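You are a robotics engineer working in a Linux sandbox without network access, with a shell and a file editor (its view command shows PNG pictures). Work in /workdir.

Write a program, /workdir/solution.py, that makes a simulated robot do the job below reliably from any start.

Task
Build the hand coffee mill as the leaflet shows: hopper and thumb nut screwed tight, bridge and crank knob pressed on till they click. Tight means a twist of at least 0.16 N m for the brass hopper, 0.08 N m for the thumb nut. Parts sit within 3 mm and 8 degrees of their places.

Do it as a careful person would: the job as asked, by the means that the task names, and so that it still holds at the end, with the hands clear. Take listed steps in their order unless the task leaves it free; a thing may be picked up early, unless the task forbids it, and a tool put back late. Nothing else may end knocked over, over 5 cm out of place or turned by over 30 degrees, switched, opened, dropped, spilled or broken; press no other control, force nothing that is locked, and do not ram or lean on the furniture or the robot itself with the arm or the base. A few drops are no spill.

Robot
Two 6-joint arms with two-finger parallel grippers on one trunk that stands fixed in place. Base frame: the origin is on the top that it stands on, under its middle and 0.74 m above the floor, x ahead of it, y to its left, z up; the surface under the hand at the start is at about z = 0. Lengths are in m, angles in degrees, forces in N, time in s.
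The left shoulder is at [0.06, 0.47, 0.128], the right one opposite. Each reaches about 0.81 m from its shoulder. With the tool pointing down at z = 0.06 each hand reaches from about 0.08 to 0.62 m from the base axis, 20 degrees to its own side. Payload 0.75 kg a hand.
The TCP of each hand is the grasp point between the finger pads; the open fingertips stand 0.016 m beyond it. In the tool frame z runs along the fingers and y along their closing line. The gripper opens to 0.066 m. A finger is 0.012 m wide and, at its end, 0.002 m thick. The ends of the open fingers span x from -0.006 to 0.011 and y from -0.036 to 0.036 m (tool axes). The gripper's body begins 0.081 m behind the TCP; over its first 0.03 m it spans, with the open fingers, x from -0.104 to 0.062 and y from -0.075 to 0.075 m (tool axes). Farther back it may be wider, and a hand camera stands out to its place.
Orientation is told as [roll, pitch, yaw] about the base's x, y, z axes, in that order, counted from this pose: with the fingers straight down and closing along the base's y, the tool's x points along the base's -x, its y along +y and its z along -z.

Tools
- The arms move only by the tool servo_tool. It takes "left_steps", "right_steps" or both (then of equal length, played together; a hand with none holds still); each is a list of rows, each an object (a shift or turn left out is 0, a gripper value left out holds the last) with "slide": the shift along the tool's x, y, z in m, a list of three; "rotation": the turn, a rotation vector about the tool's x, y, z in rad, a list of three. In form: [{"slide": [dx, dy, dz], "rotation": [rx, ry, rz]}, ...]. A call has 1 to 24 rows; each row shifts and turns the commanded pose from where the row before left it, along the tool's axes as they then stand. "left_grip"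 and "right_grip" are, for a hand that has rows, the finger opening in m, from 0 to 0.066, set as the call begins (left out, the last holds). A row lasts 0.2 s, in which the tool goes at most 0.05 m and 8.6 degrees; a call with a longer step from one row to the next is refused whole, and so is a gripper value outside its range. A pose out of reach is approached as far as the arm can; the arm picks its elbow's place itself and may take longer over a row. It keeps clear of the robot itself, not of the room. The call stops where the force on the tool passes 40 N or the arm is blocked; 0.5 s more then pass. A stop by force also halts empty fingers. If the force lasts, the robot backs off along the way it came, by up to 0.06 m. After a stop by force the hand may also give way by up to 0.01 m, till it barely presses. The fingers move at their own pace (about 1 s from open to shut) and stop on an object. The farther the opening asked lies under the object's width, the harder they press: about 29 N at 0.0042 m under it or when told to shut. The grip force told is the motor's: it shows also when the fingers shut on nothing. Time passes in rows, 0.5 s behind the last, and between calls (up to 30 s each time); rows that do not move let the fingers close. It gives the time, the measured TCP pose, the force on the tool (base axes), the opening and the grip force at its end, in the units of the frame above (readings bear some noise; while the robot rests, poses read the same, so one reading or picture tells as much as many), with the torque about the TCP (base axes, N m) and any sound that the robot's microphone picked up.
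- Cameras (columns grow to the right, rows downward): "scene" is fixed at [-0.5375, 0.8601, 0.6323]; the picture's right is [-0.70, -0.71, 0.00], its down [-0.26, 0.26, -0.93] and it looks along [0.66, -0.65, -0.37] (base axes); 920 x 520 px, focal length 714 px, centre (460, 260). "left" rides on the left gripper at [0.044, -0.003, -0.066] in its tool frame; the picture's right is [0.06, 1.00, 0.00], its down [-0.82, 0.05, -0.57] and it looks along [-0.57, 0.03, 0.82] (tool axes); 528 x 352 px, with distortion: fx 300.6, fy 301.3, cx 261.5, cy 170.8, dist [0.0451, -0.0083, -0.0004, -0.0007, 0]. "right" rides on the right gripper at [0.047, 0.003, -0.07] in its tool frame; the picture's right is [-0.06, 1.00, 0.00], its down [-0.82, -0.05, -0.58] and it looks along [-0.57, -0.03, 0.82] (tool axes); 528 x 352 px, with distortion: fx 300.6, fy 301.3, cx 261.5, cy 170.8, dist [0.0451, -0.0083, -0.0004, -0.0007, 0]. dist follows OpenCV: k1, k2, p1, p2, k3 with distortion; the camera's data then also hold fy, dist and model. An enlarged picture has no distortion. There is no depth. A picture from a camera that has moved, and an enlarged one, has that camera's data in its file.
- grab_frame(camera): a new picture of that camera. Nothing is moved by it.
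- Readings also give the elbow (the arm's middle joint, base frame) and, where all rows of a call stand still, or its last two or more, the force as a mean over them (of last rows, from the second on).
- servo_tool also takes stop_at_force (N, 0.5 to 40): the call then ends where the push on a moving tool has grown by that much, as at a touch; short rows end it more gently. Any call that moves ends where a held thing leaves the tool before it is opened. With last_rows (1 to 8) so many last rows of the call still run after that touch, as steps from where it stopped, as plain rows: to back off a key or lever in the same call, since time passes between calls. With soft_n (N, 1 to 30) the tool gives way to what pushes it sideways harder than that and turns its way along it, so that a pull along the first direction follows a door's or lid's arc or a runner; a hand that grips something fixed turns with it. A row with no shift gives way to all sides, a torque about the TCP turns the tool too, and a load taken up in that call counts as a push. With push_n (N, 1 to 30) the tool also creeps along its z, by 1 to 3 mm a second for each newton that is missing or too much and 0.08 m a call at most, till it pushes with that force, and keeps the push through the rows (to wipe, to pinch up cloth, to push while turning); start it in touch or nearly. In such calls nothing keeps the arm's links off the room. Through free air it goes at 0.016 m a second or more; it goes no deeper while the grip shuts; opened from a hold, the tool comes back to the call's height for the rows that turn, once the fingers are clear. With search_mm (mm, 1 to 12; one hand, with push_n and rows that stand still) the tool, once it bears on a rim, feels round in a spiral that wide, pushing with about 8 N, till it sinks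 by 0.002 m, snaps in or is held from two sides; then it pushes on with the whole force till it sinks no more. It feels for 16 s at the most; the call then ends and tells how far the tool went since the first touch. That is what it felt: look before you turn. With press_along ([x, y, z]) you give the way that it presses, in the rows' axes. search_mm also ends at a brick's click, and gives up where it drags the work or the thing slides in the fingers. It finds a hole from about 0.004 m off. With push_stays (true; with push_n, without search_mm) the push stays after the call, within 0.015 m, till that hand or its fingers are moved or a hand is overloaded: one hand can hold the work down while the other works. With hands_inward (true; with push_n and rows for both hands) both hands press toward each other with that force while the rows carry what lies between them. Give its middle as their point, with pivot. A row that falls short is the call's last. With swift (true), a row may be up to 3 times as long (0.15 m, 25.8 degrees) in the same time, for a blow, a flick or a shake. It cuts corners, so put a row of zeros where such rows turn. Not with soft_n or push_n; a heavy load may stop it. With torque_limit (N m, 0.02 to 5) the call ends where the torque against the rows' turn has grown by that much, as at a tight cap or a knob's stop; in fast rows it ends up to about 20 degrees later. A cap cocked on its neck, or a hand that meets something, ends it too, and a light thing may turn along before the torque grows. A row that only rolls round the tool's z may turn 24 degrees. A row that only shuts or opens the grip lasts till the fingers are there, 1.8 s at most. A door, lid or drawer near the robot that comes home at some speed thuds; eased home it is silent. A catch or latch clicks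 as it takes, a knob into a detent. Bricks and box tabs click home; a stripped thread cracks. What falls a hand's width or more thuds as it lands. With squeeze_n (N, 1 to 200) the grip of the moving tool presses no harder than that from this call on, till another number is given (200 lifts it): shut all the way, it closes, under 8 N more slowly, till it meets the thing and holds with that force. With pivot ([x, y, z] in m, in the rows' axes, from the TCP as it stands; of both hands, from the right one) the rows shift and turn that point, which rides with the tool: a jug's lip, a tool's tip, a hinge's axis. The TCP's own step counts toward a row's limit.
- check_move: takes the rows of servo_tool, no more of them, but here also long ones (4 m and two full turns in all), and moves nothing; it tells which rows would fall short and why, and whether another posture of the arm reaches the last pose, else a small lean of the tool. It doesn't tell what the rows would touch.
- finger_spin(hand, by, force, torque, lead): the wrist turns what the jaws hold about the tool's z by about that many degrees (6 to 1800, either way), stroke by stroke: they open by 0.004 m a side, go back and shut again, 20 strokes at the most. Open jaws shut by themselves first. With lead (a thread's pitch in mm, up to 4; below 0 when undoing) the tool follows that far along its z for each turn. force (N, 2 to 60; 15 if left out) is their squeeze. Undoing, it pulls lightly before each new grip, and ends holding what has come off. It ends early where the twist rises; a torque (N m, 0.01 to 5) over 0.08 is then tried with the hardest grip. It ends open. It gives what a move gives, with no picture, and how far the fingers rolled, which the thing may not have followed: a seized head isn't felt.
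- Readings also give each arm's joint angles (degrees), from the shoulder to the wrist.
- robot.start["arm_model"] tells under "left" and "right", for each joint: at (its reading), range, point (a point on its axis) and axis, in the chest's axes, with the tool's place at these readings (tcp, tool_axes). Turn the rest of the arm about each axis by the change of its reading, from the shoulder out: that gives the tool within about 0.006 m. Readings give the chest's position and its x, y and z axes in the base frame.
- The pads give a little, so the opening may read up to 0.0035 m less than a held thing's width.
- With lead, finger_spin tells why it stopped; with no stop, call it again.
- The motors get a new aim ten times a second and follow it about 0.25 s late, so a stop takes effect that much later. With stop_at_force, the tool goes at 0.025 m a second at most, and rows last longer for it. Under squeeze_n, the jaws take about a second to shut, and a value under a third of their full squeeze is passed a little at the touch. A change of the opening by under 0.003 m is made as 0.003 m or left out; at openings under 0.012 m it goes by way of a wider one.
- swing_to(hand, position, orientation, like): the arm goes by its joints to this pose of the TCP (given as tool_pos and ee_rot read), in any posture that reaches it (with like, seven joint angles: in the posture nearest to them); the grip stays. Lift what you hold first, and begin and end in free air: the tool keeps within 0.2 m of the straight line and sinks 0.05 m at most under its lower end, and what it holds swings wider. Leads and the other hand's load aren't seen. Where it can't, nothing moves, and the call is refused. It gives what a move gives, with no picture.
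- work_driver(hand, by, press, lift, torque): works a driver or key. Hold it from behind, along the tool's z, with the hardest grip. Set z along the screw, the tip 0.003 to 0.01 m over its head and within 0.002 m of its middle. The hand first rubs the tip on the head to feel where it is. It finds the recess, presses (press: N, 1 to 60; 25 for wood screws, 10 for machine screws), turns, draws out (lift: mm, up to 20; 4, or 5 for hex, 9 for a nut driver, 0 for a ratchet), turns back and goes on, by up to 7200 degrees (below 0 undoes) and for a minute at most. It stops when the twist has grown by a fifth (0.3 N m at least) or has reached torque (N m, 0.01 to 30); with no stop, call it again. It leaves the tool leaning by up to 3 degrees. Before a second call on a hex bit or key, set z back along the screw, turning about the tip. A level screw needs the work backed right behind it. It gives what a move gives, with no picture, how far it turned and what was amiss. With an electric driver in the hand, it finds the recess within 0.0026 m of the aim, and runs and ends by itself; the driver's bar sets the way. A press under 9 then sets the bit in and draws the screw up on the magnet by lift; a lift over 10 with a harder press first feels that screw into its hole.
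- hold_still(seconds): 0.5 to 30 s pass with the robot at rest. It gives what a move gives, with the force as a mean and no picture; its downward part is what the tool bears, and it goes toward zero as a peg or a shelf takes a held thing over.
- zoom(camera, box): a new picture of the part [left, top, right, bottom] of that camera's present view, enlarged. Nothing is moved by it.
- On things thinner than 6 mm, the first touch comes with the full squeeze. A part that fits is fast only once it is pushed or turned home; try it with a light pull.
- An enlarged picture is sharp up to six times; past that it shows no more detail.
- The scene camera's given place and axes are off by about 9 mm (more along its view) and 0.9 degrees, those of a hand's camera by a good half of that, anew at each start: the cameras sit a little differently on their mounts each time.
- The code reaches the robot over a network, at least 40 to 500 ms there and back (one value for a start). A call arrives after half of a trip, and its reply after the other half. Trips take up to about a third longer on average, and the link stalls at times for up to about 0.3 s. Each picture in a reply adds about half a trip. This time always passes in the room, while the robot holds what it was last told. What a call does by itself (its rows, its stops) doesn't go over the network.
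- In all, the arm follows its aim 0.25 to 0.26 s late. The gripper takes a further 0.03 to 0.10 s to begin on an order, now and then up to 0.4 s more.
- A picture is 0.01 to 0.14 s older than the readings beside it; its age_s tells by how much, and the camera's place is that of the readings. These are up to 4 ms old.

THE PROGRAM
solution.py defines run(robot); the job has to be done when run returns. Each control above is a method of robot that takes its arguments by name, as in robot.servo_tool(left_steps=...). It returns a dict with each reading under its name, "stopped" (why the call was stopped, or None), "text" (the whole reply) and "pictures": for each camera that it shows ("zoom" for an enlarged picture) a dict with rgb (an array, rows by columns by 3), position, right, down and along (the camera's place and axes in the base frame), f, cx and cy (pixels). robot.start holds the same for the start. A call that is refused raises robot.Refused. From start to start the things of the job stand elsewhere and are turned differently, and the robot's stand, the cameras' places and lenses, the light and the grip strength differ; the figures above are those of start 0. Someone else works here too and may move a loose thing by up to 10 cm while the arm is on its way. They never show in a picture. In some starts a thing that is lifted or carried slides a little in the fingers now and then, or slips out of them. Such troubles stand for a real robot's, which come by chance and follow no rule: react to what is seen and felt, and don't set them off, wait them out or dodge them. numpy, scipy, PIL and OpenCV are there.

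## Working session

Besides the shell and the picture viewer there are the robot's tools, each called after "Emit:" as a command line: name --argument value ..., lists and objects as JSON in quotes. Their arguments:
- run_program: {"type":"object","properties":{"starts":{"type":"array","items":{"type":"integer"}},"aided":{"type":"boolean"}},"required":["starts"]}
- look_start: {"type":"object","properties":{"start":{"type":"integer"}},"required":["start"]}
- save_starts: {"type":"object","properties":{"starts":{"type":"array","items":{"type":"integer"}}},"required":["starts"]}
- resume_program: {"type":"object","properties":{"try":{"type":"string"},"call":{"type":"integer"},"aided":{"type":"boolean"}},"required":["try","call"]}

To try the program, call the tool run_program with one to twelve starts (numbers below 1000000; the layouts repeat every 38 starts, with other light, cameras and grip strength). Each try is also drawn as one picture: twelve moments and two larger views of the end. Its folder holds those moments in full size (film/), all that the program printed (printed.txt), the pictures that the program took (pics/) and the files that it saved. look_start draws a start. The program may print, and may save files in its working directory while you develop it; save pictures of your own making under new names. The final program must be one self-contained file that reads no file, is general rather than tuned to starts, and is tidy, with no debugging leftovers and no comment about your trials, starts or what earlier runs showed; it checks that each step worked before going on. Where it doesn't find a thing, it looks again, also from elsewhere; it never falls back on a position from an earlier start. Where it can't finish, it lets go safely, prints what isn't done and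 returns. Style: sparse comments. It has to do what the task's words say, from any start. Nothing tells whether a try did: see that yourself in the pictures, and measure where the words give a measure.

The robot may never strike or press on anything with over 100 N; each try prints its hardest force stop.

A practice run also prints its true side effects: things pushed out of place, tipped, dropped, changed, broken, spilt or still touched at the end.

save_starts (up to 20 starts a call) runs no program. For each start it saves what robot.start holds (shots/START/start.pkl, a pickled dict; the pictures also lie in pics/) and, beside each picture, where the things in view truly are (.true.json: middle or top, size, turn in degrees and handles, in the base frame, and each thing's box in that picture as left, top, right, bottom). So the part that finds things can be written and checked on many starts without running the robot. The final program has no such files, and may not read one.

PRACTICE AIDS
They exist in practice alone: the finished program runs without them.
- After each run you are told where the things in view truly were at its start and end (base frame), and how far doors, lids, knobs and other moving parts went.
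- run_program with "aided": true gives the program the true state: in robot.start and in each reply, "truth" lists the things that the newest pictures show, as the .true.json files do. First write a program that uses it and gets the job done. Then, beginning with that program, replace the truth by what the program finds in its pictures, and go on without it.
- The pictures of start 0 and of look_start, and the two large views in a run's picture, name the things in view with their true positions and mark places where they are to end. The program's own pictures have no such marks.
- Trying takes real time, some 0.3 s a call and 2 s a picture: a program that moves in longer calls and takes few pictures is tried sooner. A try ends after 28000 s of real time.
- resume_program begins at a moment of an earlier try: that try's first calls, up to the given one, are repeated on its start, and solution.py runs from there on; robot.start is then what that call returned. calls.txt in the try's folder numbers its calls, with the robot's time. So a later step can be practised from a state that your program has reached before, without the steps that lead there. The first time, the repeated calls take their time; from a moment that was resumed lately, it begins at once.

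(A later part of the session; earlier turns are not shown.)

```bash
cd /workdir && cat src/p7_bench.py dev/h.py dev/x0.py dev/build.py dev/s1.py dev/s2.py dev/sv.py
```

```text
# ---------------------------------------------------------------- looking, taking and putting down

SITE = np.array([0.195, 0.0, 0.0])


def box(middle, half, corner=0.0):
    return np.eye(4), np.r_[middle, half, corner]


def grip_pose(grip, way, lean):
    """The tool's pose on a part, with the lowest corner of the fingers at the grip's height."""
    x = 2 + 7 * np.sin(lean)
    height = grip[3] + 3 * np.cos(lean) + max((11 - x) * np.sin(lean), (-6 - x) * np.sin(lean))
    return pose(np.array([grip[0], grip[1], height]) * MM, hand_turn(way, lean)) @ pose((-x * MM, 0, 3 * MM - TIP))


class Bench:
    def __init__(self, robot):
        self.robot = robot
        self.arms = self.left, self.right = [Arm(robot, side) for side in ('left', 'right')]
        self.calibration = Calibration(self.arms)
        self.case, self.loose, self.built, self.boards = None, [], [], []
        self.room = [box((0, 0, -0.5), (2, 2, 0.5)), box((0, -1.095, 0), (2, 0.5, 2)), box((0, 0, 0), (0.06, 0.06, 1), 0.06)]
        for arm in self.arms:
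            self.room += [box(arm.shoulder * (1, 1, 0), (0.105, 0.105, 0.022), 0.04), box(arm.shoulder * (1, 1, 0), (0.07, 0.07, 0.16), 0.07)]

    def mill(self):
        return [self.case] + [Thing(part.kind, self.case.T @ part.T) for part in self.built] if self.case else []

    def space(self, arm, without=()):
        things = [thing for thing in self.loose + self.mill() if thing not in without]
        other = self.right if arm is self.left else self.left
        balls = [ball for ball in arm_balls(other, other.q) if ball[3] > 0.03] + [np.r_[other.tool()[:3, 3], 0.045]]
        return Space(self.room + self.boards + [(thing.T, bulk) for thing in things for bulk in thing.kind.bulk]
                     + [box(ball[:3], [ball[3]] * 3, ball[3]) for ball in balls])

    def shapes(self, without=()):
        return [(thing.kind.shape, thing.T) for thing in self.loose + self.mill() if thing not in without]

    def go(self, arm, goal, grip=None, without=()):
        path = route(arm, self.space(arm, without), goal)
        if path is None:
            raise Trouble('no free way for the %s arm' % arm.side)
        stop = arm.play(path, grip)
        if stop:
            raise Trouble('the %s arm was stopped: %s' % (arm.side, stop))

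    def park(self, arm):
        self.go(arm, arm.solve(pose((0.33, 0.39 * arm.sign, 0.26), hand_turn(-0.3 * arm.sign))))

    def vantage(self, arm, target, distance, turn=0.0, lean=0.0):
        """A free posture from which the camera sees the target, as near as may be to the one asked for."""
        space, facing = self.space(arm), heading(target - arm.shoulder) + turn
        options = product((0, 20, -20, 45, -45, 90, -90), (0, 10, -10, 20, -20, 32), (0, 0.03, 0.06, 0.1))
        for aside, more, farther in sorted(options, key=lambda o: abs(o[0]) / 2 + abs(o[1]) + 400 * o[2]):
            q = arm.solve(arm.pose_to_see(target, facing + aside * DEG, lean + more * DEG, distance + farther))
            if arm.room(q) > 3 * DEG and space.clearance(arm_balls(arm, q, held=arm.held)) > 0.018:
                return q
        raise Trouble('no place to look from')

    def learn_fingers(self, arm):
        for gap in (0.02, OPEN):
            arm.grip(gap)
            view = arm.snap([110, 20, 418, 225])
            fingers, view.blockers = view.blockers[0][0].bare(), []
            fit = match(view, fingers, view.tool, stiffness(6 * MM, 0.5 * DEG), 0.016, depths=(0.86, 0.93, 1, 1.07, 1.15))
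            print('fingers', arm.side, round(fit.score, 2), gap_to(view.tool, fit.T) * 1000)
            self.calibration.add_tips(view, fit)

    def find_case(self, view, around, reach):
        """Searches a picture for the case, in any turn. Of its four like turns, the nearest to the last is given."""
        found, steps = [], np.arange(-reach, reach + 0.01, 0.06)
        for x, y, yaw in product(steps, steps, np.arange(0, 90, 15) * DEG):
            T = pose(around * (1, 1, 0) + (x, y, 0), EZ * yaw)
            if view.inside(view.pixels(apply(T, CASE.middle))):
                pixels = 0.04 * view.f / norm(T[:3, 3] - view.eye)
                found += slide_search(view, PLAIN_CASE, T, pixels, keep=1, same_height=True, finest=3.0)
        found.sort(key=lambda item: -item[0])
        fits = [refine([view], PLAIN_CASE, T, FREE, (), (10, 8, 6, 5, 4, 3, 2, 1.5, 1.2)) for _, T in found[:6]]
        fit = max(fits, key=lambda fit: fit.score * min(fit.count, 150))
        print('find case', [round(s, 2) for s, _ in found[:6]], [round(f.score, 2) for f in fits], fit.T[:3, 3])
        off = heading(fit.T[:3, 0]) - heading(self.case.T[:3, 0])
        fit.T = fit.T @ pose(turn=EZ * (wrap(off, np.pi / 2) - off))
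        return fit

    def sight_case(self, arm, turn=0.0, lean=0.0, distance=0.24, first=False):
        for _ in range(3):
            self.go(arm, self.vantage(arm, self.case.middle, distance, turn, lean))
            view = arm.look(self.case.middle, 0.2 if first else 0.17)
            fit = match(view, CASE.shape, self.case.T, FREE, 0.03 if first else 0.015, depths=(0.93, 1, 1.07) if first else (1,))
            print('case', arm.side, round(fit.score, 2), gap_to(self.case.T, fit.T) / np.r_[[MM] * 3, [DEG] * 3])
            if fit.score > 0.55:
                self.calibration.add(view, fit)
                self.case.T = self.calibration.case
                return
            fit = self.find_case(arm.look(), self.case.middle, 0.12)
            if fit.score > 0.5:
                self.calibration.new_stand(fit.T)
                self.case.T = self.calibration.case
        raise Trouble('the case is not to be seen')

    def plan_grips(self, arm, thing, usable=lambda held: 0.0, leans=(0, 8, -8, 16, -16, 25, -25, 35, -35)):
        """The best free grip: the postures over it and on it, the opening, and the part's pose in the hand."""
        space, best = self.space(arm, [thing]), None
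        for lean in np.array(leans) * DEG:
            for rank, grip in enumerate(thing.kind.grips):
                cost = abs(lean) / DEG + 2 * rank
                for way in np.arange(0, 360, 15) * DEG if grip[4] is None else [grip[4] * DEG]:
                    if best and best[0] < cost:
                        break
                    G = grip_pose(grip, way, lean)
                    on = arm.solve(thing.T @ G)
                    rise = thing.kind.height - grip[3] * MM + 0.015
                    over = arm.solve(shifted(thing.T @ G, thing.T[:3, 2] * min(rise, 0.05)), on) if arm.room(on) > 0 else None
                    if arm.room(over) <= 0:
                        continue
                    for spare in (12, 7):
                        opening = min((grip[2] + spare) * MM, OPEN)
                        free = min(space.clearance(arm_balls(arm, q, opening)) for q in (on, (on + over) / 2, over))
                        if free > 0.6 * MM:
                            total = (cost + 12 - spare + 3 * max(3 - free / MM, 0) + abs(on[5]) / DEG / 40 + abs(on[3]) / DEG / 20
                                     + max(12 - arm.room(over) / DEG, 0) / 2)
                            if not best or total < best[0]:
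                                total += usable(inv(G))
                                if total < (best[0] if best else np.inf):
                                    best = total, over, on, opening, G
        return best and best[1:]

    def see_thing(self, arm, thing, prior=FREE, reach=0.012):
        view = arm.look(thing.middle, thing.kind.size + 2 * reach)
        fit = match(view, thing.kind.shape, thing.T, prior, reach, self.shapes([thing]))
        print('see', thing.kind.name, round(fit.score, 2), fit.count, gap_to(thing.T, fit.T) / np.r_[[MM] * 3, [DEG] * 3])
        self.robot.note(view=(thing.kind.name, fit.T, view.camera))
        return fit

    def see_held(self, arm):
        held, tool = arm.held, arm.tool()
        view = arm.look(apply(tool, held.middle), held.kind.size + 0.012)
        axes = np.kron(np.eye(2), view.tool[:3, :3])
        prior = axes @ stiffness((4 * MM, 1 * MM, 4 * MM), (2 * DEG, 8 * DEG, 3 * DEG)) @ axes.T
        fit = match(view, held.kind.shape, view.tool @ held.T, prior, 0.004, depths=(1,))
        print('held', held.kind.name, round(fit.score, 2), fit.count, gap_to(held.T, inv(view.tool) @ fit.T) / np.r_[[MM] * 3, [DEG] * 3], 'gap', arm.gap)
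        self.robot.note(view=(held.kind.name, fit.T, view.camera))
        held.T = inv(view.tool) @ fit.T
        return fit

    def take(self, arm, thing, usable=lambda held: 0.0, lift=0.02):
        self.go(arm, self.vantage(arm, thing.middle, 0.15 + 0.5 * thing.kind.size), OPEN)
        thing.T = self.see_thing(arm, thing, FLAT).T
        over, on, opening, G = self.plan_grips(arm, thing, usable)
        self.go(arm, over, opening)
        thing.T = self.see_thing(arm, thing, FLAT, 0.004).T
        goal, up = thing.T @ G, thing.T[:3, 2]
        arm.settle(shifted(goal, up * ((arm.tool()[:3, 3] - goal[:3, 3]) @ up)), 0.8 * MM, 3)
        arm.move(goal, 0.05)
        arm.settle(goal, 0.6 * MM, 3)
        print('at grip', gap_to(arm.tool(), goal)[:3] / MM)
        held = Thing(thing.kind, inv(arm.tool()) @ thing.T)
        arm.grip(0)
        if thing in self.loose:
            self.loose.remove(thing)
        arm.held = held
        arm.move(shifted(arm.tool(), lift * EZ), 0.05, learn=False)
        self.see_held(arm)

    def see_case(self, arm):
        view = arm.look(self.case.middle, 0.19)
        if arm.held:
            view.blockers.append((arm.held.kind.shape, view.tool @ arm.held.T))
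        fit = match(view, CASE.shape, self.case.T, FLAT, 0.008, self.shapes([self.case]))
        print('case', round(fit.score, 2), fit.count, gap_to(self.case.T, fit.T) / np.r_[[MM] * 3, [DEG] * 3])
        self.robot.note(view=('case', fit.T, view.camera))
        self.case.T = fit.T

    def plan_put(self, arm, held, target, rise, turns=None, without=()):
        """The cheapest turn about the target's axis in which the arm can lower the part onto it."""
        space, best = self.space(arm, without), (np.inf, None)
        for turn in np.arange(0, 360, 20) * DEG if turns is None else turns:
            tool = target @ pose(turn=EZ * turn) @ inv(held)
            low = arm.solve(tool)
            high = arm.solve(shifted(tool, rise), low) if arm.room(low) > 0 else None
            if arm.room(high) > 0:
                cost = abs(low[5]) / DEG / 40 + abs(low[3]) / DEG / 20 + max(14 - arm.room(high) / DEG, 0) / 2
                if cost < best[0] and min(space.clearance(arm_balls(arm, q, 0.03)) for q in (low, high)) > 0:
                    best = cost, turn
        return best
import pickle,types,glob
import builtins
_out=None
def print(*a,**k):
    global _out
    _out=_out or open('out.txt','w'); builtins.print(*a,**k,file=_out,flush=True)
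np.set_printoptions(precision=2,suppress=True,linewidth=200)
KN={'mill case':CASE,'grounds drawer':DRAWER,'ball bearing':BEARING,'spindle':SPINDLE,'cone burr':CONE,'ring burr':RING,'brass hopper':HOPPER,'bearing bridge':BRIDGE,'hopper lid':LID,'spacer':SPACER,'crank':CRANK,'thumb nut':NUT,'crank knob':KNOB}
KINDS_BY={k.name:k for k in KN.values()}
def tpose(t):
    k=KN[t['name']]; return pose(t['centre'],[0,0,t['yaw']*DEG])@pose(-k.middle)
class Pk(pickle.Pickler):
    def persistent_id(s,o):
        if isinstance(o,Kind): return ('kind',o.name)
        if isinstance(o,Log): return ('robot',)
        if isinstance(o,type) and globals().get(o.__name__) is o and o.__module__==__name__: return ('class',o.__name__)
def checkpoint(b,tag):
    for a in b.arms: a.reply={k:v for k,v in a.reply.items() if k not in('pictures','scene','left','right')}
    Pk(open(f'ck_{tag}.pkl','wb')).dump((b,b.robot.n)); print('CHECKPOINT',tag,b.robot.n)
def restore(robot,run,tag):
    class Up(pickle.Unpickler):
        def persistent_load(s,p): return KINDS_BY[p[1]] if p[0]=='kind' else robot if p[0]=='robot' else globals()[p[1]]
    b,n=Up(open(glob.glob(f'/workdir/runs/{run:03d}_*/ck_{tag}.pkl')[0],'rb')).load(); robot.n=n
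    return b
def from_truth(b,robot):
    seen={}
    for t in truth(robot.start): seen[(t['name'],tuple(t['centre']))]=t
    for t in seen.values():
        if t['name']=='mill case': b.case=Thing(CASE,tpose(t)); b.calibration.new_stand(b.case.T)
        elif t['name'] in KN:
            b.loose.append(Thing(KN[t['name']],tpose(t)))
            if t['name']=='spindle': b.boards.append(box((*t['centre'][:2],0.017),(0.0105,0.0105,0.017),0.0105))
        elif 'board' in t['name']: b.boards.append((pose((*t['centre'][:2],0),EZ*t['yaw']*DEG),np.r_[0,0,0.0045,0.13,0.14,0.0045,0]))
    b.room.append(box((0.68,-0.28,0),(0.17,0.22,0.27)))
def tell(b,*names,near=0.15):
    out={}
    for cam in ('scene','left','right'):
        for t in truth(b.robot.grab_frame(camera=cam)):
            if t['name'] in names and (t['name']!='ball bearing' or norm(np.array(t['centre'])[:2]-b.case.T[:2,3])<near): out[t['name'],tuple(t['centre'])]=t
        if set(names)<={k[0] for k in out}: break
    print('   TRUE',' | '.join(f"{t['name']} {np.round(np.array(t['centre'])*1000).astype(int)} yaw {t['yaw']:.0f} tilt {t['tilt']} z {t['foot_top_z'][0]*1000:.0f}..{t['foot_top_z'][1]*1000:.0f}" for t in out.values()))
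def extra(r):
    return [l for l in r['text'].split('\n') if not l.startswith(('left_','right_','chest','time','left joints','right joints'))]
def fz(arm,tag=''):
    print('  ',tag,'F',arm.force,'tq',arm.reply[arm.side+'_torque'],'gap',arm.gap,*extra(arm.reply))
import numpy as np, cv2, time, os, pickle
from scipy.spatial.transform import Rotation as Rot
R0=np.diag([-1.,1.,-1.])
def rot_of(rpy): return Rot.from_euler('xyz',rpy,degrees=True).as_matrix()@R0
def rpy_of(R): return Rot.from_matrix(R@R0).as_euler('xyz',degrees=True)
def save(n,p): cv2.imwrite(n+'.png',p['rgb'][:,:,::-1])
CAM={'left':np.array([0.044,-0.003,-0.066]),'right':np.array([0.047,0.003,-0.07])}
def unit(v): v=np.array(v,float); return v/np.linalg.norm(v)
def view_pose(hand,P,dist,yaw,pitch):
    R=rot_of([0,pitch,yaw])
    al=R@unit([-0.57,0.03 if hand=='left' else -0.03,0.82])
    c=np.array(P)-al*dist
    return c-R@CAM[hand],R
def proj(p,P):
    d=np.array(P)-p['position']; z=d@p['along']
    return np.array([p['cx']+p['f']*(d@p['right'])/z,p['cy']+p['f']*(d@p['down'])/z]),z
def truth(r):
    t=r['truth']
    return t['things'] if isinstance(t,dict) else t
class Log:
    def __init__(s,robot):
        s.r=robot; s.start=robot.start; s.Refused=robot.Refused; s.f=open('log.pkl','wb'); s.n=0
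        s.put('start',{},robot.start)
    def put(s,name,kw,r):
        d={k:v for k,v in r.items() if k not in('pictures','scene','left','right')}
        d['pictures']={}
        for c,p in r.get('pictures',{}).items():
            q={k:v for k,v in p.items() if k!='rgb'}
            q['jpg']=cv2.imencode('.jpg',p['rgb'][:,:,::-1],[1,96,cv2.IMWRITE_JPEG_SAMPLING_FACTOR,cv2.IMWRITE_JPEG_SAMPLING_FACTOR_444])[1].tobytes()
            d['pictures'][c]=q
        pickle.dump((s.n,name,kw,d),s.f); s.f.flush()
    def note(s,**kw): s.put('note',kw,{})
    def __getattr__(s,name):
        fn=getattr(s.r,name)
        def call(**kw):
            s.n+=1
            r=fn(**kw); s.put(name,kw,r); return r
        return call
def load(run):
    import glob
    f=open(glob.glob(f'/workdir/runs/{run:03d}_*/log.pkl')[0] if isinstance(run,int) else run,'rb'); out=[]
    while True:
        try: out.append(pickle.load(f))
        except EOFError: return out
def rgb(p): return cv2.imdecode(np.frombuffer(p['jpg'],np.uint8),1)[:,:,::-1]
class Kin:
    def __init__(s,start,hand):
        m=start['arm_model'][hand]; k=[0,1,3,4,5,6]
        s.q0=np.radians(np.array(m['at'])[k]); s.pt=np.array(m['point'])[k]+[0,0,0.128]; s.ax=np.array([unit(m['axis'][i]) for i in k])
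        s.p=np.array(m['tcp'])+[0,0,0.128]; R=np.array(m['tool_axes']).T; u,_,v=np.linalg.svd(R); s.R=u@v
    def fk(s,q,jac=False):
        R=np.eye(3); t=np.zeros(3); A=[];P=[]
        for a,p,d in zip(s.ax,s.pt,q-s.q0):
            A.append(R@a); P.append(R@p+t)
            Rj=Rot.from_rotvec(a*d).as_matrix(); t=t+R@(p-Rj@p); R=R@Rj
        p=R@s.p+t
        if jac:
            A=np.array(A); return p,R@s.R,np.vstack([np.cross(A,p-np.array(P)).T,A.T])
        return p,R@s.R
    def ik(s,p,R,q):
        q=q.copy()
        for i in range(20):
            p1,R1,J=s.fk(q,True); e=np.r_[p-p1,Rot.from_matrix(R@R1.T).as_rotvec()]
            q+=np.linalg.solve(J.T@J+1e-9*np.eye(6),J.T@e)
            if abs(e).max()<1e-8: break
        return q
def qof(r,h): return np.radians(np.array(r[h+'_joint angles'])[[0,1,3,4,5,6]])
import glob,sys
src=''.join(open(f).read() for f in sorted(glob.glob('/workdir/src/p*.py')))
if len(sys.argv)>1:
    src+='\n\nimport sys; sys.path.insert(0,"/workdir/dev")\nfrom x0 import Log,truth\n'+open('/workdir/dev/h.py').read()+''.join(open(f).read() for f in sys.argv[1:])
open('/workdir/solution.py','w').write(src.rstrip()+'\n')
compile(src,'solution.py','exec')
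U=np.r_[[MM]*3,[DEG]*3]
def find_case(view,around,reach):
    found,steps=[],np.arange(-reach,reach+0.01,0.06)
    for x,y,yaw in product(steps,steps,np.arange(0,90,15)*DEG):
        T=pose(around*(1,1,0)+(x,y,0),EZ*yaw)
        if view.inside(view.pixels(apply(T,CASE.middle))):
            found+=slide_search(view,PLAIN_CASE,T,0.04*view.f/norm(T[:3,3]-view.eye),keep=1,same_height=True,finest=3.0)
    found.sort(key=lambda item:-item[0])
    fits=[refine([view],PLAIN_CASE,T,stiffness(0.03,10*DEG),(),(10,8,6,5,4,3,2,1.5,1.2)) for _,T in found[:6]]
    fit=max(fits,key=lambda fit:fit.score*min(fit.count,150))
    print('find case',[round(s,2) for s,_ in found[:6]],[round(f.score,2) for f in fits],fit.T[:3,3]/MM,tilt_of(fit.T)/DEG)
    return fit
def run(robot):
    import time
    robot=Log(robot); b=Bench(robot); t0=time.time()
    b.boards=[box((0.3,0,0),(0.7,0.7,0.145)),box((0.82,0,0),(0.3,0.7,0.28))]
    def note(tag,v,T=None): robot.note(view=(tag,T,v.camera),q=v.q,side=v.arm.side,gap=v.arm.gap,tool=v.tool)
    for arm in b.arms: b.learn_fingers(arm)
    b.park(b.right)
    for arm in b.arms:
        mid=np.array([0.36,0,0.045]) if b.case is None else b.case.middle
        b.go(arm,b.vantage(arm,mid,0.34)); v=arm.look(); fit=find_case(v,mid,0.15 if b.case is None else 0.06); note('first',v,fit.T)
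        if b.case is None: b.calibration.new_stand(fit.T)
        b.calibration.add(v,fit); b.case=Thing(CASE,b.calibration.case)
        for turn,lean,d in [(0,15,.28),(55,10,.27),(-50,5,.27),(90,20,.28),(0,-15,.25)]:
            b.go(arm,b.vantage(arm,b.case.middle,d,turn*DEG*arm.sign,lean*DEG)); v=arm.look(b.case.middle,0.2)
            fit=match(v,PLAIN_CASE,b.case.T,FREE,0.03,depths=(0.93,1,1.07)); note('sight',v,fit.T)
            print('case',arm.side,round(fit.score,2),gap_to(b.case.T,fit.T)/U)
            if fit.score>0.5: b.calibration.add(v,fit); b.case.T=b.calibration.case
        print(arm.errors[:6]/DEG,arm.errors[6:9]/MM,arm.errors[9:]/DEG,b.calibration.stands)
        for r,h,l in ((0.38,80,-10),(0.38,45,-10),(0.38,10,-10),(0.22,10,-28),(0.22,45,-28),(0.22,80,-28)):
            a=-h*DEG*arm.sign; q=arm.solve(pose(arm.shoulder*(1,1,0)+level(a)*r+EZ*0.22,hand_turn(a,l*DEG)))
            print(q/DEG,b.space(arm).clearance(arm_balls(arm,q)))
            b.go(arm,q)
            for bx in ((0,0,264,176),(264,0,528,176),(132,150,396,326)): note('tile',arm.snap(bx))
        b.park(arm)
    robot.note(errors=[a.errors for a in b.arms],stands=b.calibration.stands)
    print('time',time.time()-t0)
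def run(robot):
    import time
    robot=Log(robot); b=Bench(robot); t0=time.time()
    b.boards=[box((0.3,0,0),(0.7,0.7,0.145)),box((0.82,0,0),(0.3,0.7,0.28))]
    def note(tag,v,T=None): robot.note(view=(tag,T,v.camera),q=v.q,side=v.arm.side,gap=v.arm.gap,tool=v.tool)
    for arm in b.arms: b.learn_fingers(arm)
    print(b.left.snap([150,0,378,352]).size)
    b.park(b.right)
    for arm in b.arms:
        mid=np.array([0.36,0,0.045]) if b.case is None else b.case.middle
        b.go(arm,b.vantage(arm,mid,0.34)); v=arm.look(); fit=find_case(v,mid,0.15 if b.case is None else 0.06); note('first',v,fit.T)
        if b.case is None: b.calibration.new_stand(fit.T)
        b.calibration.add(v,fit); b.case=Thing(CASE,b.calibration.case)
        for turn,lean,d in [(0,15,.28),(55,10,.27),(-50,5,.27),(90,20,.28),(0,-15,.25)]:
            b.go(arm,b.vantage(arm,b.case.middle,d,turn*DEG*arm.sign,lean*DEG)); v=arm.look(b.case.middle,0.2)
            fit=match(v,PLAIN_CASE,b.case.T,FREE,0.03,depths=(0.93,1,1.07)); note('sight',v,fit.T)
            print('case',arm.side,round(fit.score,2),gap_to(b.case.T,fit.T)/U)
            if fit.score>0.5: b.calibration.add(v,fit); b.case.T=b.calibration.case
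        for x,y in [(0.07,0.3),(0.07,0.18),(0.2,0.15),(0.2,0.27),(0.2,0.39),(0.33,0.39),(0.33,0.27),(0.33,0.15),(0.46,0.15),(0.46,0.27),(0.46,0.39)]:
            t=np.array([x,y*arm.sign,0.02]); r=norm((t-arm.shoulder)[:2])
            b.go(arm,b.vantage(arm,t,0.31,0,np.interp(r,[0.15,0.5],[-38,-10])*DEG)); note('tile',arm.snap((112,71,412,271)))
        if arm.sign<0:
            b.go(arm,b.vantage(arm,np.array([0.53,-0.28,0.05]),0.36,0,10*DEG)); note('leaflet',arm.look())
        b.park(arm)
    robot.note(errors=[a.errors for a in b.arms],stands=b.calibration.stands)
    tr={}
    for n,name,kw,d in __import__('x0').load('log.pkl'):
        if 'truth' in d:
            for t in truth(d): tr[t['name'],tuple(t['centre'])]=t
    b.boards=[box((0.3,0,0),(0.7,0.7,0.065)),box((0.62,-0.3,0),(0.1,0.3,0.28)),box((0.45,0.35,0),(0.08,0.06,0.14))]
    for t in tr.values():
        if t['name'] in KN and t['tilt']>=28:
            c=np.array(t['centre']); arm=b.left if c[1]>0 else b.right
            for turn,lean in ((0,-15),(-100,15),(-45,20),(10,20),(65,20),(120,15),(180,0)):
                try: b.go(arm,b.vantage(arm,c,0.19,turn*DEG*arm.sign,lean*DEG))
                except Trouble as e: print(e); continue
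                note('close '+t['name'],arm.look(c,max(t['size'])*1.3+0.02))
    print('time',time.time()-t0)
from vz import *
import x0,functools
np.set_printoptions(precision=2,suppress=True,linewidth=200)
KN={'mill case':CASE,'grounds drawer':DRAWER,'ball bearing':BEARING,'spindle':SPINDLE,'cone burr':CONE,'ring burr':RING,'brass hopper':HOPPER,'bearing bridge':BRIDGE,'hopper lid':LID,'spacer':SPACER,'crank':CRANK,'thumb nut':NUT,'crank knob':KNOB}
def survey(path):
    L=x0.load(glob.glob(f'/workdir/runs/{path}/log.pkl')[0]); out=[]; last=None; tr={}
    for n,name,kw,d in L:
        if 'truth' in d:
            for t in x0.truth(d): tr[t['name'],tuple(t['centre'])]=t
        if name=='zoom': last=d['pictures']['zoom']
        if name=='note' and 'view' in kw:
            v=mkview(last); v.tag,v.T,v.camera=kw['view']; v.side=kw['side']; v.tool=kw['tool']; v.blockers=[(finger_shape(round(kw['gap']/MM,1)),v.tool)]; v.n=n; out.append(v)
    return out,list(tr.values())
```

```bash
cd /workdir && cat dev/e.py dev/f.py dev/t6.py dev/hexshape.py dev/a40.py dev/pr.sh dev/notes.py dev/vz.py dev/mont.py
```

```text
U=np.r_[[MM]*3,[DEG]*3]
def slide(b,arm,goal):
    case=b.case
    def usable(held): return 0 if arm.room(arm.solve(goal@inv(held)))>0.1 else np.inf
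    over,on,opening,G=b.plan_grips(arm,case,usable)
    b.go(arm,over,opening)
    arm.settle(shifted(case.T@G,EZ*0.02),0.8*MM); arm.move(case.T@G,0.04); arm.settle(case.T@G,0.6*MM); fz(arm,'on')
    held=inv(arm.tool())@case.T
    arm.grip(0); fz(arm,'shut')
    g=gap_to(arm.tool()@held,goal)
    arm.move(goal@inv(held),0.06,force=EZ*5+2*unit(g[:3]*(1,1,0))); fz(arm,'drag'); tell(b,'mill case')
    arm.play([arm.q],learn=False); fz(arm,'relax')
    case.T=arm.tool()@held; case.T=pose(case.T[:3,3]*(1,1,0),EZ*heading(case.T[:3,0]))
    arm.grip(OPEN); arm.move(shifted(arm.tool(),EZ*0.04),0.05); tell(b,'mill case')
    b.calibration.new_stand(case.T)
def begin(robot):
    b=Bench(robot); from_truth(b,robot)
    for arm in b.arms: b.learn_fingers(arm)
    b.park(b.right)
    for arm in b.arms:
        for k,(turn,lean,d) in enumerate([(0,10,.26),(55,10,.25),(-50,5,.24),(90,25,.25),(0,35,.27)]):
            b.sight_case(arm,turn*DEG*arm.sign,lean*DEG,d,k==0)
        b.park(arm)
    for _ in range(3):
        slide(b,b.right,pose(SITE,EZ*90*DEG))
        for arm in b.arms[::-1]:
            for k,(turn,lean,d) in enumerate([(0,5,.2),(60,0,.2),(-60,0,.2),(0,0,.26)]):
                b.sight_case(arm,turn*DEG*arm.sign,lean*DEG,d,k==0)
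            print(arm.errors[:6]/DEG,arm.errors[6:9]/MM,arm.errors[9:]/DEG,b.calibration.stands)
            b.park(arm)
        if norm(b.case.T[:3,3]-SITE)<0.02: break
    checkpoint(b,'site'); return b
def drawer(b):
    arm=b.left; th=[t for t in b.loose if t.kind is DRAWER][0]
    def seat(out,up=0,aside=0,yaw=0): return b.case.T@pose((aside,0.038-out,0.014+up),EZ*yaw*DEG)@pose((0,-0.045,0))
    b.take(arm,th,lambda held:b.plan_put(arm,held,seat(0.1),EZ*0.02,[0])[0]+(0 if held[0,1]<0 else 20))
    b.go(arm,arm.solve(seat(0.11,0.012)@inv(arm.held.T)))
    b.see_case(arm); b.see_held(arm)
    print(arm.settle(seat(0.107,0.002,-0.004,8)@inv(arm.held.T),0.5*MM)); b.see_case(arm); b.see_held(arm)
    rel=lambda:gap_to(np.eye(4),inv(seat(0)@pose((0,0.045,0)))@arm.tool()@arm.held.T@pose((0,0.045,0)))/U
    for a in ((0.097,0.001,-0.004,8),(0.0885,0.0,-0.004,8),(0.0885,0.0,0.0015,8),(0.0865,0.0,0.0015,3),(0.08,0.0,0.001,0),(0.065,0,0,0),(0.043,0,0,0)):
        arm.move(seat(*a)@inv(arm.held.T),0.03,learn=False); print(a,rel()); fz(arm); tell(b,'grounds drawer','mill case')
    arm.look(b.case.middle,0.2)
    assert rel()[1]>-60
    arm.grip(OPEN); arm.held=None; arm.move(shifted(arm.tool(),EZ*0.05)); tell(b,'grounds drawer','mill case')
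    P=lambda out,z:seat(out)@pose((0,-0.064-0.011,z+0.016),hand_turn(90*DEG))
    arm.move(P(0.065,0.06),grip=0.0); arm.move(P(0.065,0.01))
    for out in (0.03,0.01,0,-0.005,-0.01,-0.015):
        arm.move(P(out,0.01),0.03,learn=False); print(out,gap_to(P(0,0.01),arm.tool())/U); fz(arm); tell(b,'grounds drawer','mill case'); arm.look(b.case.middle,0.2)
    arm.move(P(0.03,0.01)); arm.move(P(0.03,0.1),grip=OPEN)
    b.built.append(Thing(DRAWER,pose((0,-0.007,0.014))))
    checkpoint(b,'drawer')
def put(b,arm,kind,name,entry,low=-0.001,seat=None,steps=(),release=True,at=(0,0),turns=None):
    seat=kind.seat if seat is None else seat
    th=[t for t in b.loose if t.kind is kind][0]
    target=lambda z:b.case.T@pose((*at,z))
    skip=[b.case]
    b.take(arm,th,lambda held:b.plan_put(arm,held,target(seat+max(low,0)),EZ*(entry-seat-max(low,0)+0.005),turns,skip)[0],0.04 if kind is SPINDLE else 0.02)
    tell(b,name)
    cost,turn=b.plan_put(arm,arm.held.T,target(seat+max(low,0)),EZ*(entry-seat-max(low,0)+0.005),turns,skip)
    P=lambda z:target(z)@pose(turn=EZ*turn)@inv(arm.held.T)
    rel=lambda:gap_to(target(seat)@pose(turn=EZ*turn),arm.tool()@arm.held.T)/U
    b.go(arm,arm.solve(P(max(entry,0.095)+0.012)))
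    b.see_case(arm); b.see_held(arm)
    arm.move(P(entry+0.006),0.04); print(rel()); arm.move(P(entry+0.003),0.03); print(rel()); arm.settle(P(entry+0.003),0.6*MM,4); print(rel())
    checkpoint(b,name.replace(' ','_')+'_over')
    for z in (*steps,seat+low):
        arm.move(P(z),0.03,learn=False); print('to',z,rel()); fz(arm); tell(b,name)
    b.see_held(arm); b.see_case(arm); print(rel())
    if release: let_go(b,arm,name,seat)
    return P
def let_go(b,arm,name,seat):
    kind=arm.held.kind
    arm.play([arm.q],learn=False); arm.grip(arm.gap+0.008); fz(arm,'open'); arm.held=None; tell(b,name)
    X=arm.tool(); arm.move(shifted(X,EZ*max(0.02,(0.215 if any(t.kind is SPINDLE for t in b.built) or kind is SPINDLE else 0.13)-X[2,3])),0.06); tell(b,name,'mill case')
    b.built.append(Thing(kind,pose((0,0,seat)))); arm.look(apply(b.case.T,(0,0,seat)),0.1)
    checkpoint(b,name.replace(' ','_'))
TOP=0.1885
def spindle_of(b): return [t for t in b.built if t.kind is SPINDLE][0]
def top_of(b): return apply(b.case.T@spindle_of(b).T,(0,0,0.129))
def see_spindle(b,arm):
    sp=spindle_of(b); T=b.case.T@sp.T
    v=arm.look(apply(T,(0,0,0.115)),0.06)
    if arm.held: v.blockers.append((arm.held.kind.shape,v.tool@arm.held.T))
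    bl=[(k,X) for k,X in b.shapes() if k is not SPINDLE.shape]
    fit=match(v,SPINDLE.shape,T,stiffness((3*MM,3*MM,0.5*MM),(1.5*DEG,1.5*DEG,1*DEG)),0.006,bl)
    b.robot.note(view=('spindle',fit.T,v.camera))
    top=apply(inv(b.case.T)@fit.T,(0,0,0.129)); print('spindle',round(fit.score,2),fit.count,top/MM)
    R=rot(turn_between(EZ,top-(0,0,0.08)))@rot(EZ*heading(sp.T[:3,0])); sp.T=pose(np.array([0,0,0.08])-R[:,2]*0.0205,R)
def press(b,arm,z,gap,forces=(5,12,20,26),name=None,at=(0,0),near=None):
    near=arm.tool() if near is None else near
    f=heading(-near[:3,0]); P=lambda h:pose(apply(b.case.T,(*at,h+TIP)),hand_turn(f))@pose((-0.004,0,0))
    arm.move(P(z+0.008),0.05,grip=gap); arm.settle(P(z+0.006),0.7*MM,2)
    for F in forces:
        h=arm.tool()[2,3]-TIP
        arm.move(P(min(h,z+0.006)-0.003),0.02,force=-EZ*F); print('press',F,gap_to(P(z),arm.tool())/U); fz(arm); tell(b,name)
    return P
def put2(b,arm,kind,name,entry,steps,over_top=True,turns=None,at=(0,0)):
    seat=kind.seat
    th=[t for t in b.loose if t.kind is kind][0]
    skip=[b.case]
    low=max(steps[-1],seat)
    plan=lambda held:b.plan_put(arm,held,b.case.T@pose((*at,low)),EZ*(entry-low+0.005),turns,skip)
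    b.take(arm,th,lambda held:plan(held)[0],0.02)
    tell(b,name)
    cost,turn=plan(arm.held.T)
    def target(z):
        sp=spindle_of(b).T; off=(sp[:3,2]*(min(z,TOP)-0.08))[:2] if over_top else np.zeros(2)
        return b.case.T@pose((*(off+at),z),EZ*turn)
    P=lambda z:target(z)@inv(arm.held.T)
    rel=lambda:gap_to(target((arm.tool()@arm.held.T)[2,3])@pose((0,0,-(arm.tool()@arm.held.T)[2,3])),arm.tool()@arm.held.T)/U
    X=P(entry+0.012); back=-X[:3,0]*(1,1,0)*(kind.radius*0.9+0.002)
    b.go(arm,[q for q in (arm.solve(shifted(X,back*k)) for k in ((1,0.7,0.4,0) if over_top else (0,))) if arm.room(q)>0][0])
    b.see_case(arm); b.see_held(arm)
    if over_top: see_spindle(b,arm)
    arm.move(P(entry+0.007),0.04); print(rel()); arm.move(P(entry+0.002),0.03); print(rel()); arm.settle(P(entry+0.002),0.6*MM,4); print(rel())
    checkpoint(b,name.replace(' ','_')+'_over')
    for z in steps:
        arm.move(P(z),0.03,learn=False); print('to',z,rel()); fz(arm); tell(b,name,'spindle')
    b.see_held(arm)
    return P,rel
def release(b,arm,name,more=0.008):
    kind=arm.held.kind
    arm.play([arm.q],learn=False); arm.grip(arm.gap+more); fz(arm,'open'); arm.held=None; tell(b,name,'spindle')
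    b.built.append(Thing(kind,pose((0,0,kind.seat))))
def leave(b,arm,name):
    X=arm.tool(); arm.move(shifted(X,EZ*max(0.02,0.215-X[2,3])),0.06,learn=False); tell(b,name,'spindle','mill case')
    arm.grip(OPEN); arm.look(apply(b.case.T,(0,0,0.13)),0.15)
    checkpoint(b,name.replace(' ','_'))
def roll(arm,to,force=0,rate=8,**o):
    n=int(abs(to-arm.q[5])/DEG/rate)+1; q0=arm.q.copy()
    down=arm.solve(shifted(arm.tool(),-EZ*0.002),arm.q)-arm.q
    lag=np.clip(down/(0.1*DEG),-1,1)*(force>0); lag[5]=np.sign(to-q0[5]); lag[[0,3]]=0
    aims=[arm.aim_for(np.r_[q0[:5],q0[5]+(to-q0[5])*(k+1)/n],lag,-EZ*force) for k in range(n)]
    return arm.send(aims,**o)
def see_crank(b,arm,size=0.13):
    crank=[t for t in b.built if t.kind is CRANK][0]; T=b.case.T@crank.T
    v=arm.look(apply(T,(0.045,0,0.008)),size)
    if arm.held: v.blockers.append((arm.held.kind.shape,v.tool@arm.held.T))
    bl=[(k,X) for k,X in b.shapes() if k is not CRANK.shape]
    prior=stiffness((1.5*MM,1.5*MM,1*MM),(3*DEG,3*DEG,10*DEG))
    fit=max((refine([v],CRANK.shape,T@pose(turn=EZ*a*DEG),prior,bl,(10,8,6,4,3,2,1.5,1.2)) for a in (-10,-5,0,5,10)),key=lambda f:f.score)
    robot=b.robot; robot.note(view=('crank',fit.T,v.camera)); crank.T=inv(b.case.T)@fit.T
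    print('crank',round(fit.score,2),fit.count,gap_to(pose((0,0,0.169)),crank.T)/U,'pin',apply(fit.T,(0.078,0,0.026))/MM)
    return fit.T
def run(robot):
    robot=Log(robot); b=restore(robot,34,'knob_let'); arm=b.right; L=b.left
    arm.lost=True; arm.move(shifted(arm.tool(),EZ*0.03),0.05)
    crank=[t for t in b.built if t.kind is CRANK][0]; b.built.append(Thing(KNOB,crank.T@pose((0.078,0,0.009)))); b.park(arm)
    K=b.case.T@b.built[-1].T; knob=b.built.pop()
    def pinch(out,roll): return pose(apply(K,(0,0,0.0115)),b.case.T[:3,:3]@hand_turn(np.pi,88*DEG))@pose(turn=EZ*roll)@pose((-0.003,0,-0.006-out))
    for r in (90,-90): q=L.solve(pinch(0.0,r*DEG)); print(r,q/DEG,L.room(q))
    r=min((90*DEG,-90*DEG),key=lambda r:abs(L.solve(pinch(0,r))[5]))
    b.go(L,L.solve(pinch(0.045,r)),OPEN)
    K=b.see_thing(L,Thing(KNOB,K),stiffness(3*MM,3*DEG),0.008).T; see_crank(b,L)
    L.settle(pinch(0.03,r),MM,2); L.move(pinch(0,r),0.04); L.settle(pinch(0,r),0.7*MM,3); tell(b,'crank knob','crank','thumb nut')
    def look(): v=L.look(apply(K,(0,0,0.01)),0.07); robot.note(view=('crank knob',K,v.camera))
    look()
    for sq in (10,16,22,200):
        L.grip(0,squeeze_n=sq); fz(L,sq); print(L.reply['left_gripper_force']); L.grip(None); fz(L); tell(b,'crank knob','crank','thumb nut'); look()
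    L.grip(OPEN); L.move(pinch(0.04,r),0.04); look(); tell(b,'crank knob','crank','thumb nut','spindle')
    b.park(L)
def hex_shape():
    s = Shape().lathe([(0, 90), (3.2, 90), (3.2, 118), (0, 118)]).loop(hexagon(6.7, 118), 4)
    for x, y, _ in hexagon(6.7, 0):
        s.line((x, y, 111.5), (x, y, 118), 10)
    return s


from sv import *
import time
LEFT=[DRAWER,HOPPER,RING,CONE,BEARING,BEARING]; RIGHT=[LID,BRIDGE,CRANK,NUT,KNOB,SPACER]
NM={k:n for n,k in KN.items()}
base=[box((0,0,0),(0.06,0.06,1),0.06)]+[box((0.06,y,0),(0.105,0.105,0.022),0.04) for y in (-0.47,0.47)]
for p in sorted(glob.glob('/workdir/runs/039_*'))[int(sys.argv[1])::2]:
    vs,tr=survey(os.path.basename(p)); t0=time.time(); out=p[-7:]
    case=Thing(CASE,[v for v in vs if v.tag=='sight'][-1].T)
    for side,kind,sg,kinds in (('left',BURR_BOARD,1,LEFT),('right',CRANK_BOARD,-1,RIGHT)):
        tiles=[v for v in vs if v.tag=='tile' and v.side==side]
        others=[case]; B=find_board(tiles,kind,sg)
        others.append(find_leaflet(tiles,B.T[0,3]+0.12) if sg<0 else Thing(SPINDLE,B.T@pose((0.085,0.085,0.01))))
        left=list(kinds)
        for rolls,least in (([0],0.62),([0,25,-25,50,90,-90],0.0)):
          for k in list(left):
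            ts=[t for t in tr if t['name']==NM[k] and not t.get('done')]
            c=find_part(tiles,k,rolls,Space(base+[(B.T,b) for b in kind.bulk[1:]]+[(t.T,b) for t in others for b in t.kind.bulk]))
            if not c or c[0][0]<least: continue
            tried=[]
            for s,T in c:
                m=apply(T,k.middle)
                if any(norm(m-o)<0.03 for o in tried): continue
                tried.append(m); t=min(ts,key=lambda t:norm(m-t['centre'])); d=norm(m-t['centre'])
                if d<0.03 or least: break
            left.remove(k); others.append(Thing(k,T)); t['done']=1
            yaw=abs(wrap(heading(T[:3,0])-t['yaw']*DEG))/DEG if not k.round else 0
            out+=f" |{k.name[:4]} {s*100:.0f}"+(f" t{t['tilt']}/{tilt_of(T)/DEG:.0f}" if abs(t['tilt']-tilt_of(T)/DEG)>16 or len(rolls)>1 else '')+(f' OFF {d*1000:.0f}' if d>0.016 else '')+(f' YAW {yaw:.0f}' if yaw>8 else '')+(f' RANK{len(tried)}' if len(tried)>1 else '')
        if left: out+=' MISSING '+str([k.name for k in left])
    print(out,round(time.time()-t0),flush=True)
#!/bin/bash
f=$(ls -d /workdir/runs/${R:-*}*/ | tail -1)out.txt
python3 - "$f" <<'PY' | cut -c1-${W:-260}
import sys,re
out=[]
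for l in open(sys.argv[1]):
    t=re.sub(r'\[ +','[',re.sub(' +',' ',l.rstrip()))
    t=re.sub(r' tq \[[^\]]*, ([^,\]]*)\]',r' tz \1',t)
    if l.startswith('   ') and out and not l.lstrip().startswith(('File','~')): out[-1]+=t
    else: out.append(t)
print('\n'.join(out))
PY
from vz import *
def noted(run):
    L=load(run); out=[]; last=None
    for n,name,kw,d in L:
        if name=='zoom': last=(n,d['pictures']['zoom'])
        if name=='note' and 'view' in kw:
            v=mkview(last[1]); k,T,cam=kw['view']; v.camera=cam; out.append((last[0],k,T,v))
    return out
KB={k.name:k for k in globals().values() if isinstance(k,Kind)}
if __name__=='__main__':
    import argparse
    a=argparse.ArgumentParser(); a.add_argument('run',type=int); a.add_argument('-n',type=int,nargs='*'); a.add_argument('-k',nargs='*'); a.add_argument('-g',type=float,default=1.6); a.add_argument('-c',type=int,default=3); a.add_argument('-s',type=float,default=1); a.add_argument('-x',action='store_true'); a=a.parse_args()
    ims=[]
    for n,k,T,v in noted(a.run):
        if a.n and n not in a.n or a.k and k not in a.k: continue
        im=draw(v,[] if a.x else [(KB[k].shape,T)],s=a.s,gain=a.g); cv2.putText(im,f'{n} {k}',(3,13),0,0.45,(0,255,255),1); ims.append(im)
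    mont(ims,cols=a.c,w=int(528*a.s)); print(len(ims))
import sys,glob,os
from x0 import load,rgb,Log,Kin,qof,truth,rot_of,rpy_of
from mont import mont
for _f in sorted(glob.glob('/workdir/src/p*.py')): exec(compile(open(_f).read(),_f,'exec'))
np.set_printoptions(precision=2,suppress=True,linewidth=200)
def mkview(p):
    q=dict(p); q['rgb']=rgb(p); return View(q)
def draw(view,items,blockers=(),s=1,gain=1.0):
    im=view.rgb[:,:,::-1].astype(np.float32)
    im=np.ascontiguousarray((255*(im/255)**(1/gain)).astype(np.uint8))
    im=cv2.resize(im,None,fx=s,fy=s,interpolation=cv2.INTER_CUBIC)
    cols=[(0,255,0),(255,0,255),(0,255,255),(255,255,0),(0,0,255)]
    for k,(sh,T) in enumerate(items):
        _,px,n,_,_=outline(view,sh,T,blockers)
        for p in px: cv2.circle(im,tuple(np.round(((p+0.5)*s-0.5)*8).astype(int)),8 if s>1 else 6,cols[k%5],-1,cv2.LINE_AA,3)
    return im
def fit_dims(build,dims,data,free=None,spreads=(4,3,2,2,1.5,1.2,1.2),prior_mm=1.0,verbose=True,sig={}):
    """data: list of [view,T,blockers]; joint fit of dims and poses"""
    free=list(dims) if free is None else free; d0=dict(dims); dims=dict(dims)
    for sp in spreads:
        sh=build(dims); shs=[build({**dims,k:dims[k]+0.01}) for k in free]
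        S=np.diag([1/sig.get(k,prior_mm)**2 for k in free]); g=S@np.array([d0[k]-dims[k] for k in free]); keep=[]
        for item in data:
            v,T,bl=item
            pts,px,n,w,idx=outline(v,sh,T,bl)
            if len(pts)<10: keep.append(None); continue
            miss,cl=nearest_edges(v,px,n,sp); J=pixel_rates(v,pts,n,T[:3,3]); eye=inv(T)[:3,3]
            D=np.array([((v.pixels(apply(T,s.edges(eye)[0][idx]))-px)*n).sum(1)/0.01 for s in shs]).T
            w=w*cl/(1+(miss/(0.7*sp))**2)**2
            H=(J.T*w)@J+stiffness(0.01,0.1); B=(J.T*w)@D; Hi=np.linalg.inv(H); b=J.T@(w*miss)
            S+=(D.T*w)@D-B.T@Hi@B; g+=D.T@(w*miss)-B.T@Hi@b; keep.append((Hi,B,b))
        dd=np.linalg.solve(S,g)
        for k,x in zip(free,dd): dims[k]+=x
        for item,kk in zip(data,keep):
            if kk: item[1]=nudged(item[1],kk[0]@(kk[2]-kk[1]@dd))
    sd=np.sqrt(np.diag(np.linalg.inv(S)))
    if verbose: print(' '.join(f'{k}={dims[k]:.2f}({s:.2f})' for k,s in zip(free,sd)))
    return dims
def tpose(t):
    return pose(np.array(t['centre'])-[0,0,t['size'][2]/2],[0,0,t['yaw']*DEG])
import cv2,numpy as np,sys,glob
def mont(files,out='/tmp/a.png',cols=3,w=528,flip=False,label=True):
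    ims=[]
    for f in files:
        im=cv2.imread(f) if isinstance(f,str) else f
        if im is None: continue
        if flip: im=im[::-1,::-1]
        h=int(w*2/3)
        s=min(w/im.shape[1],h/im.shape[0]); im=cv2.resize(im,None,fx=s,fy=s,interpolation=cv2.INTER_AREA if s<1 else cv2.INTER_LINEAR)
        c=np.zeros((h,w,3),np.uint8); c[:min(h,im.shape[0]),:min(w,im.shape[1])]=im[:h,:w]
        if label and isinstance(f,str): cv2.putText(c,f.split('/')[-1][:-4],(3,13),0,0.45,(0,255,255),1)
        ims.append(c)
    while len(ims)%cols: ims.append(np.zeros_like(ims[0]))
    cv2.imwrite(out,np.vstack([np.hstack(ims[i:i+cols]) for i in range(0,len(ims),cols)]))
if __name__=='__main__':
    import argparse
    a=argparse.ArgumentParser(); a.add_argument('f',nargs='+'); a.add_argument('-o',default='/tmp/a.png'); a.add_argument('-c',type=int,default=3); a.add_argument('-w',type=int,default=528); a.add_argument('-r',action='store_true')
    a=a.parse_args(); mont(a.f,a.o,a.c,a.w,a.r)
```

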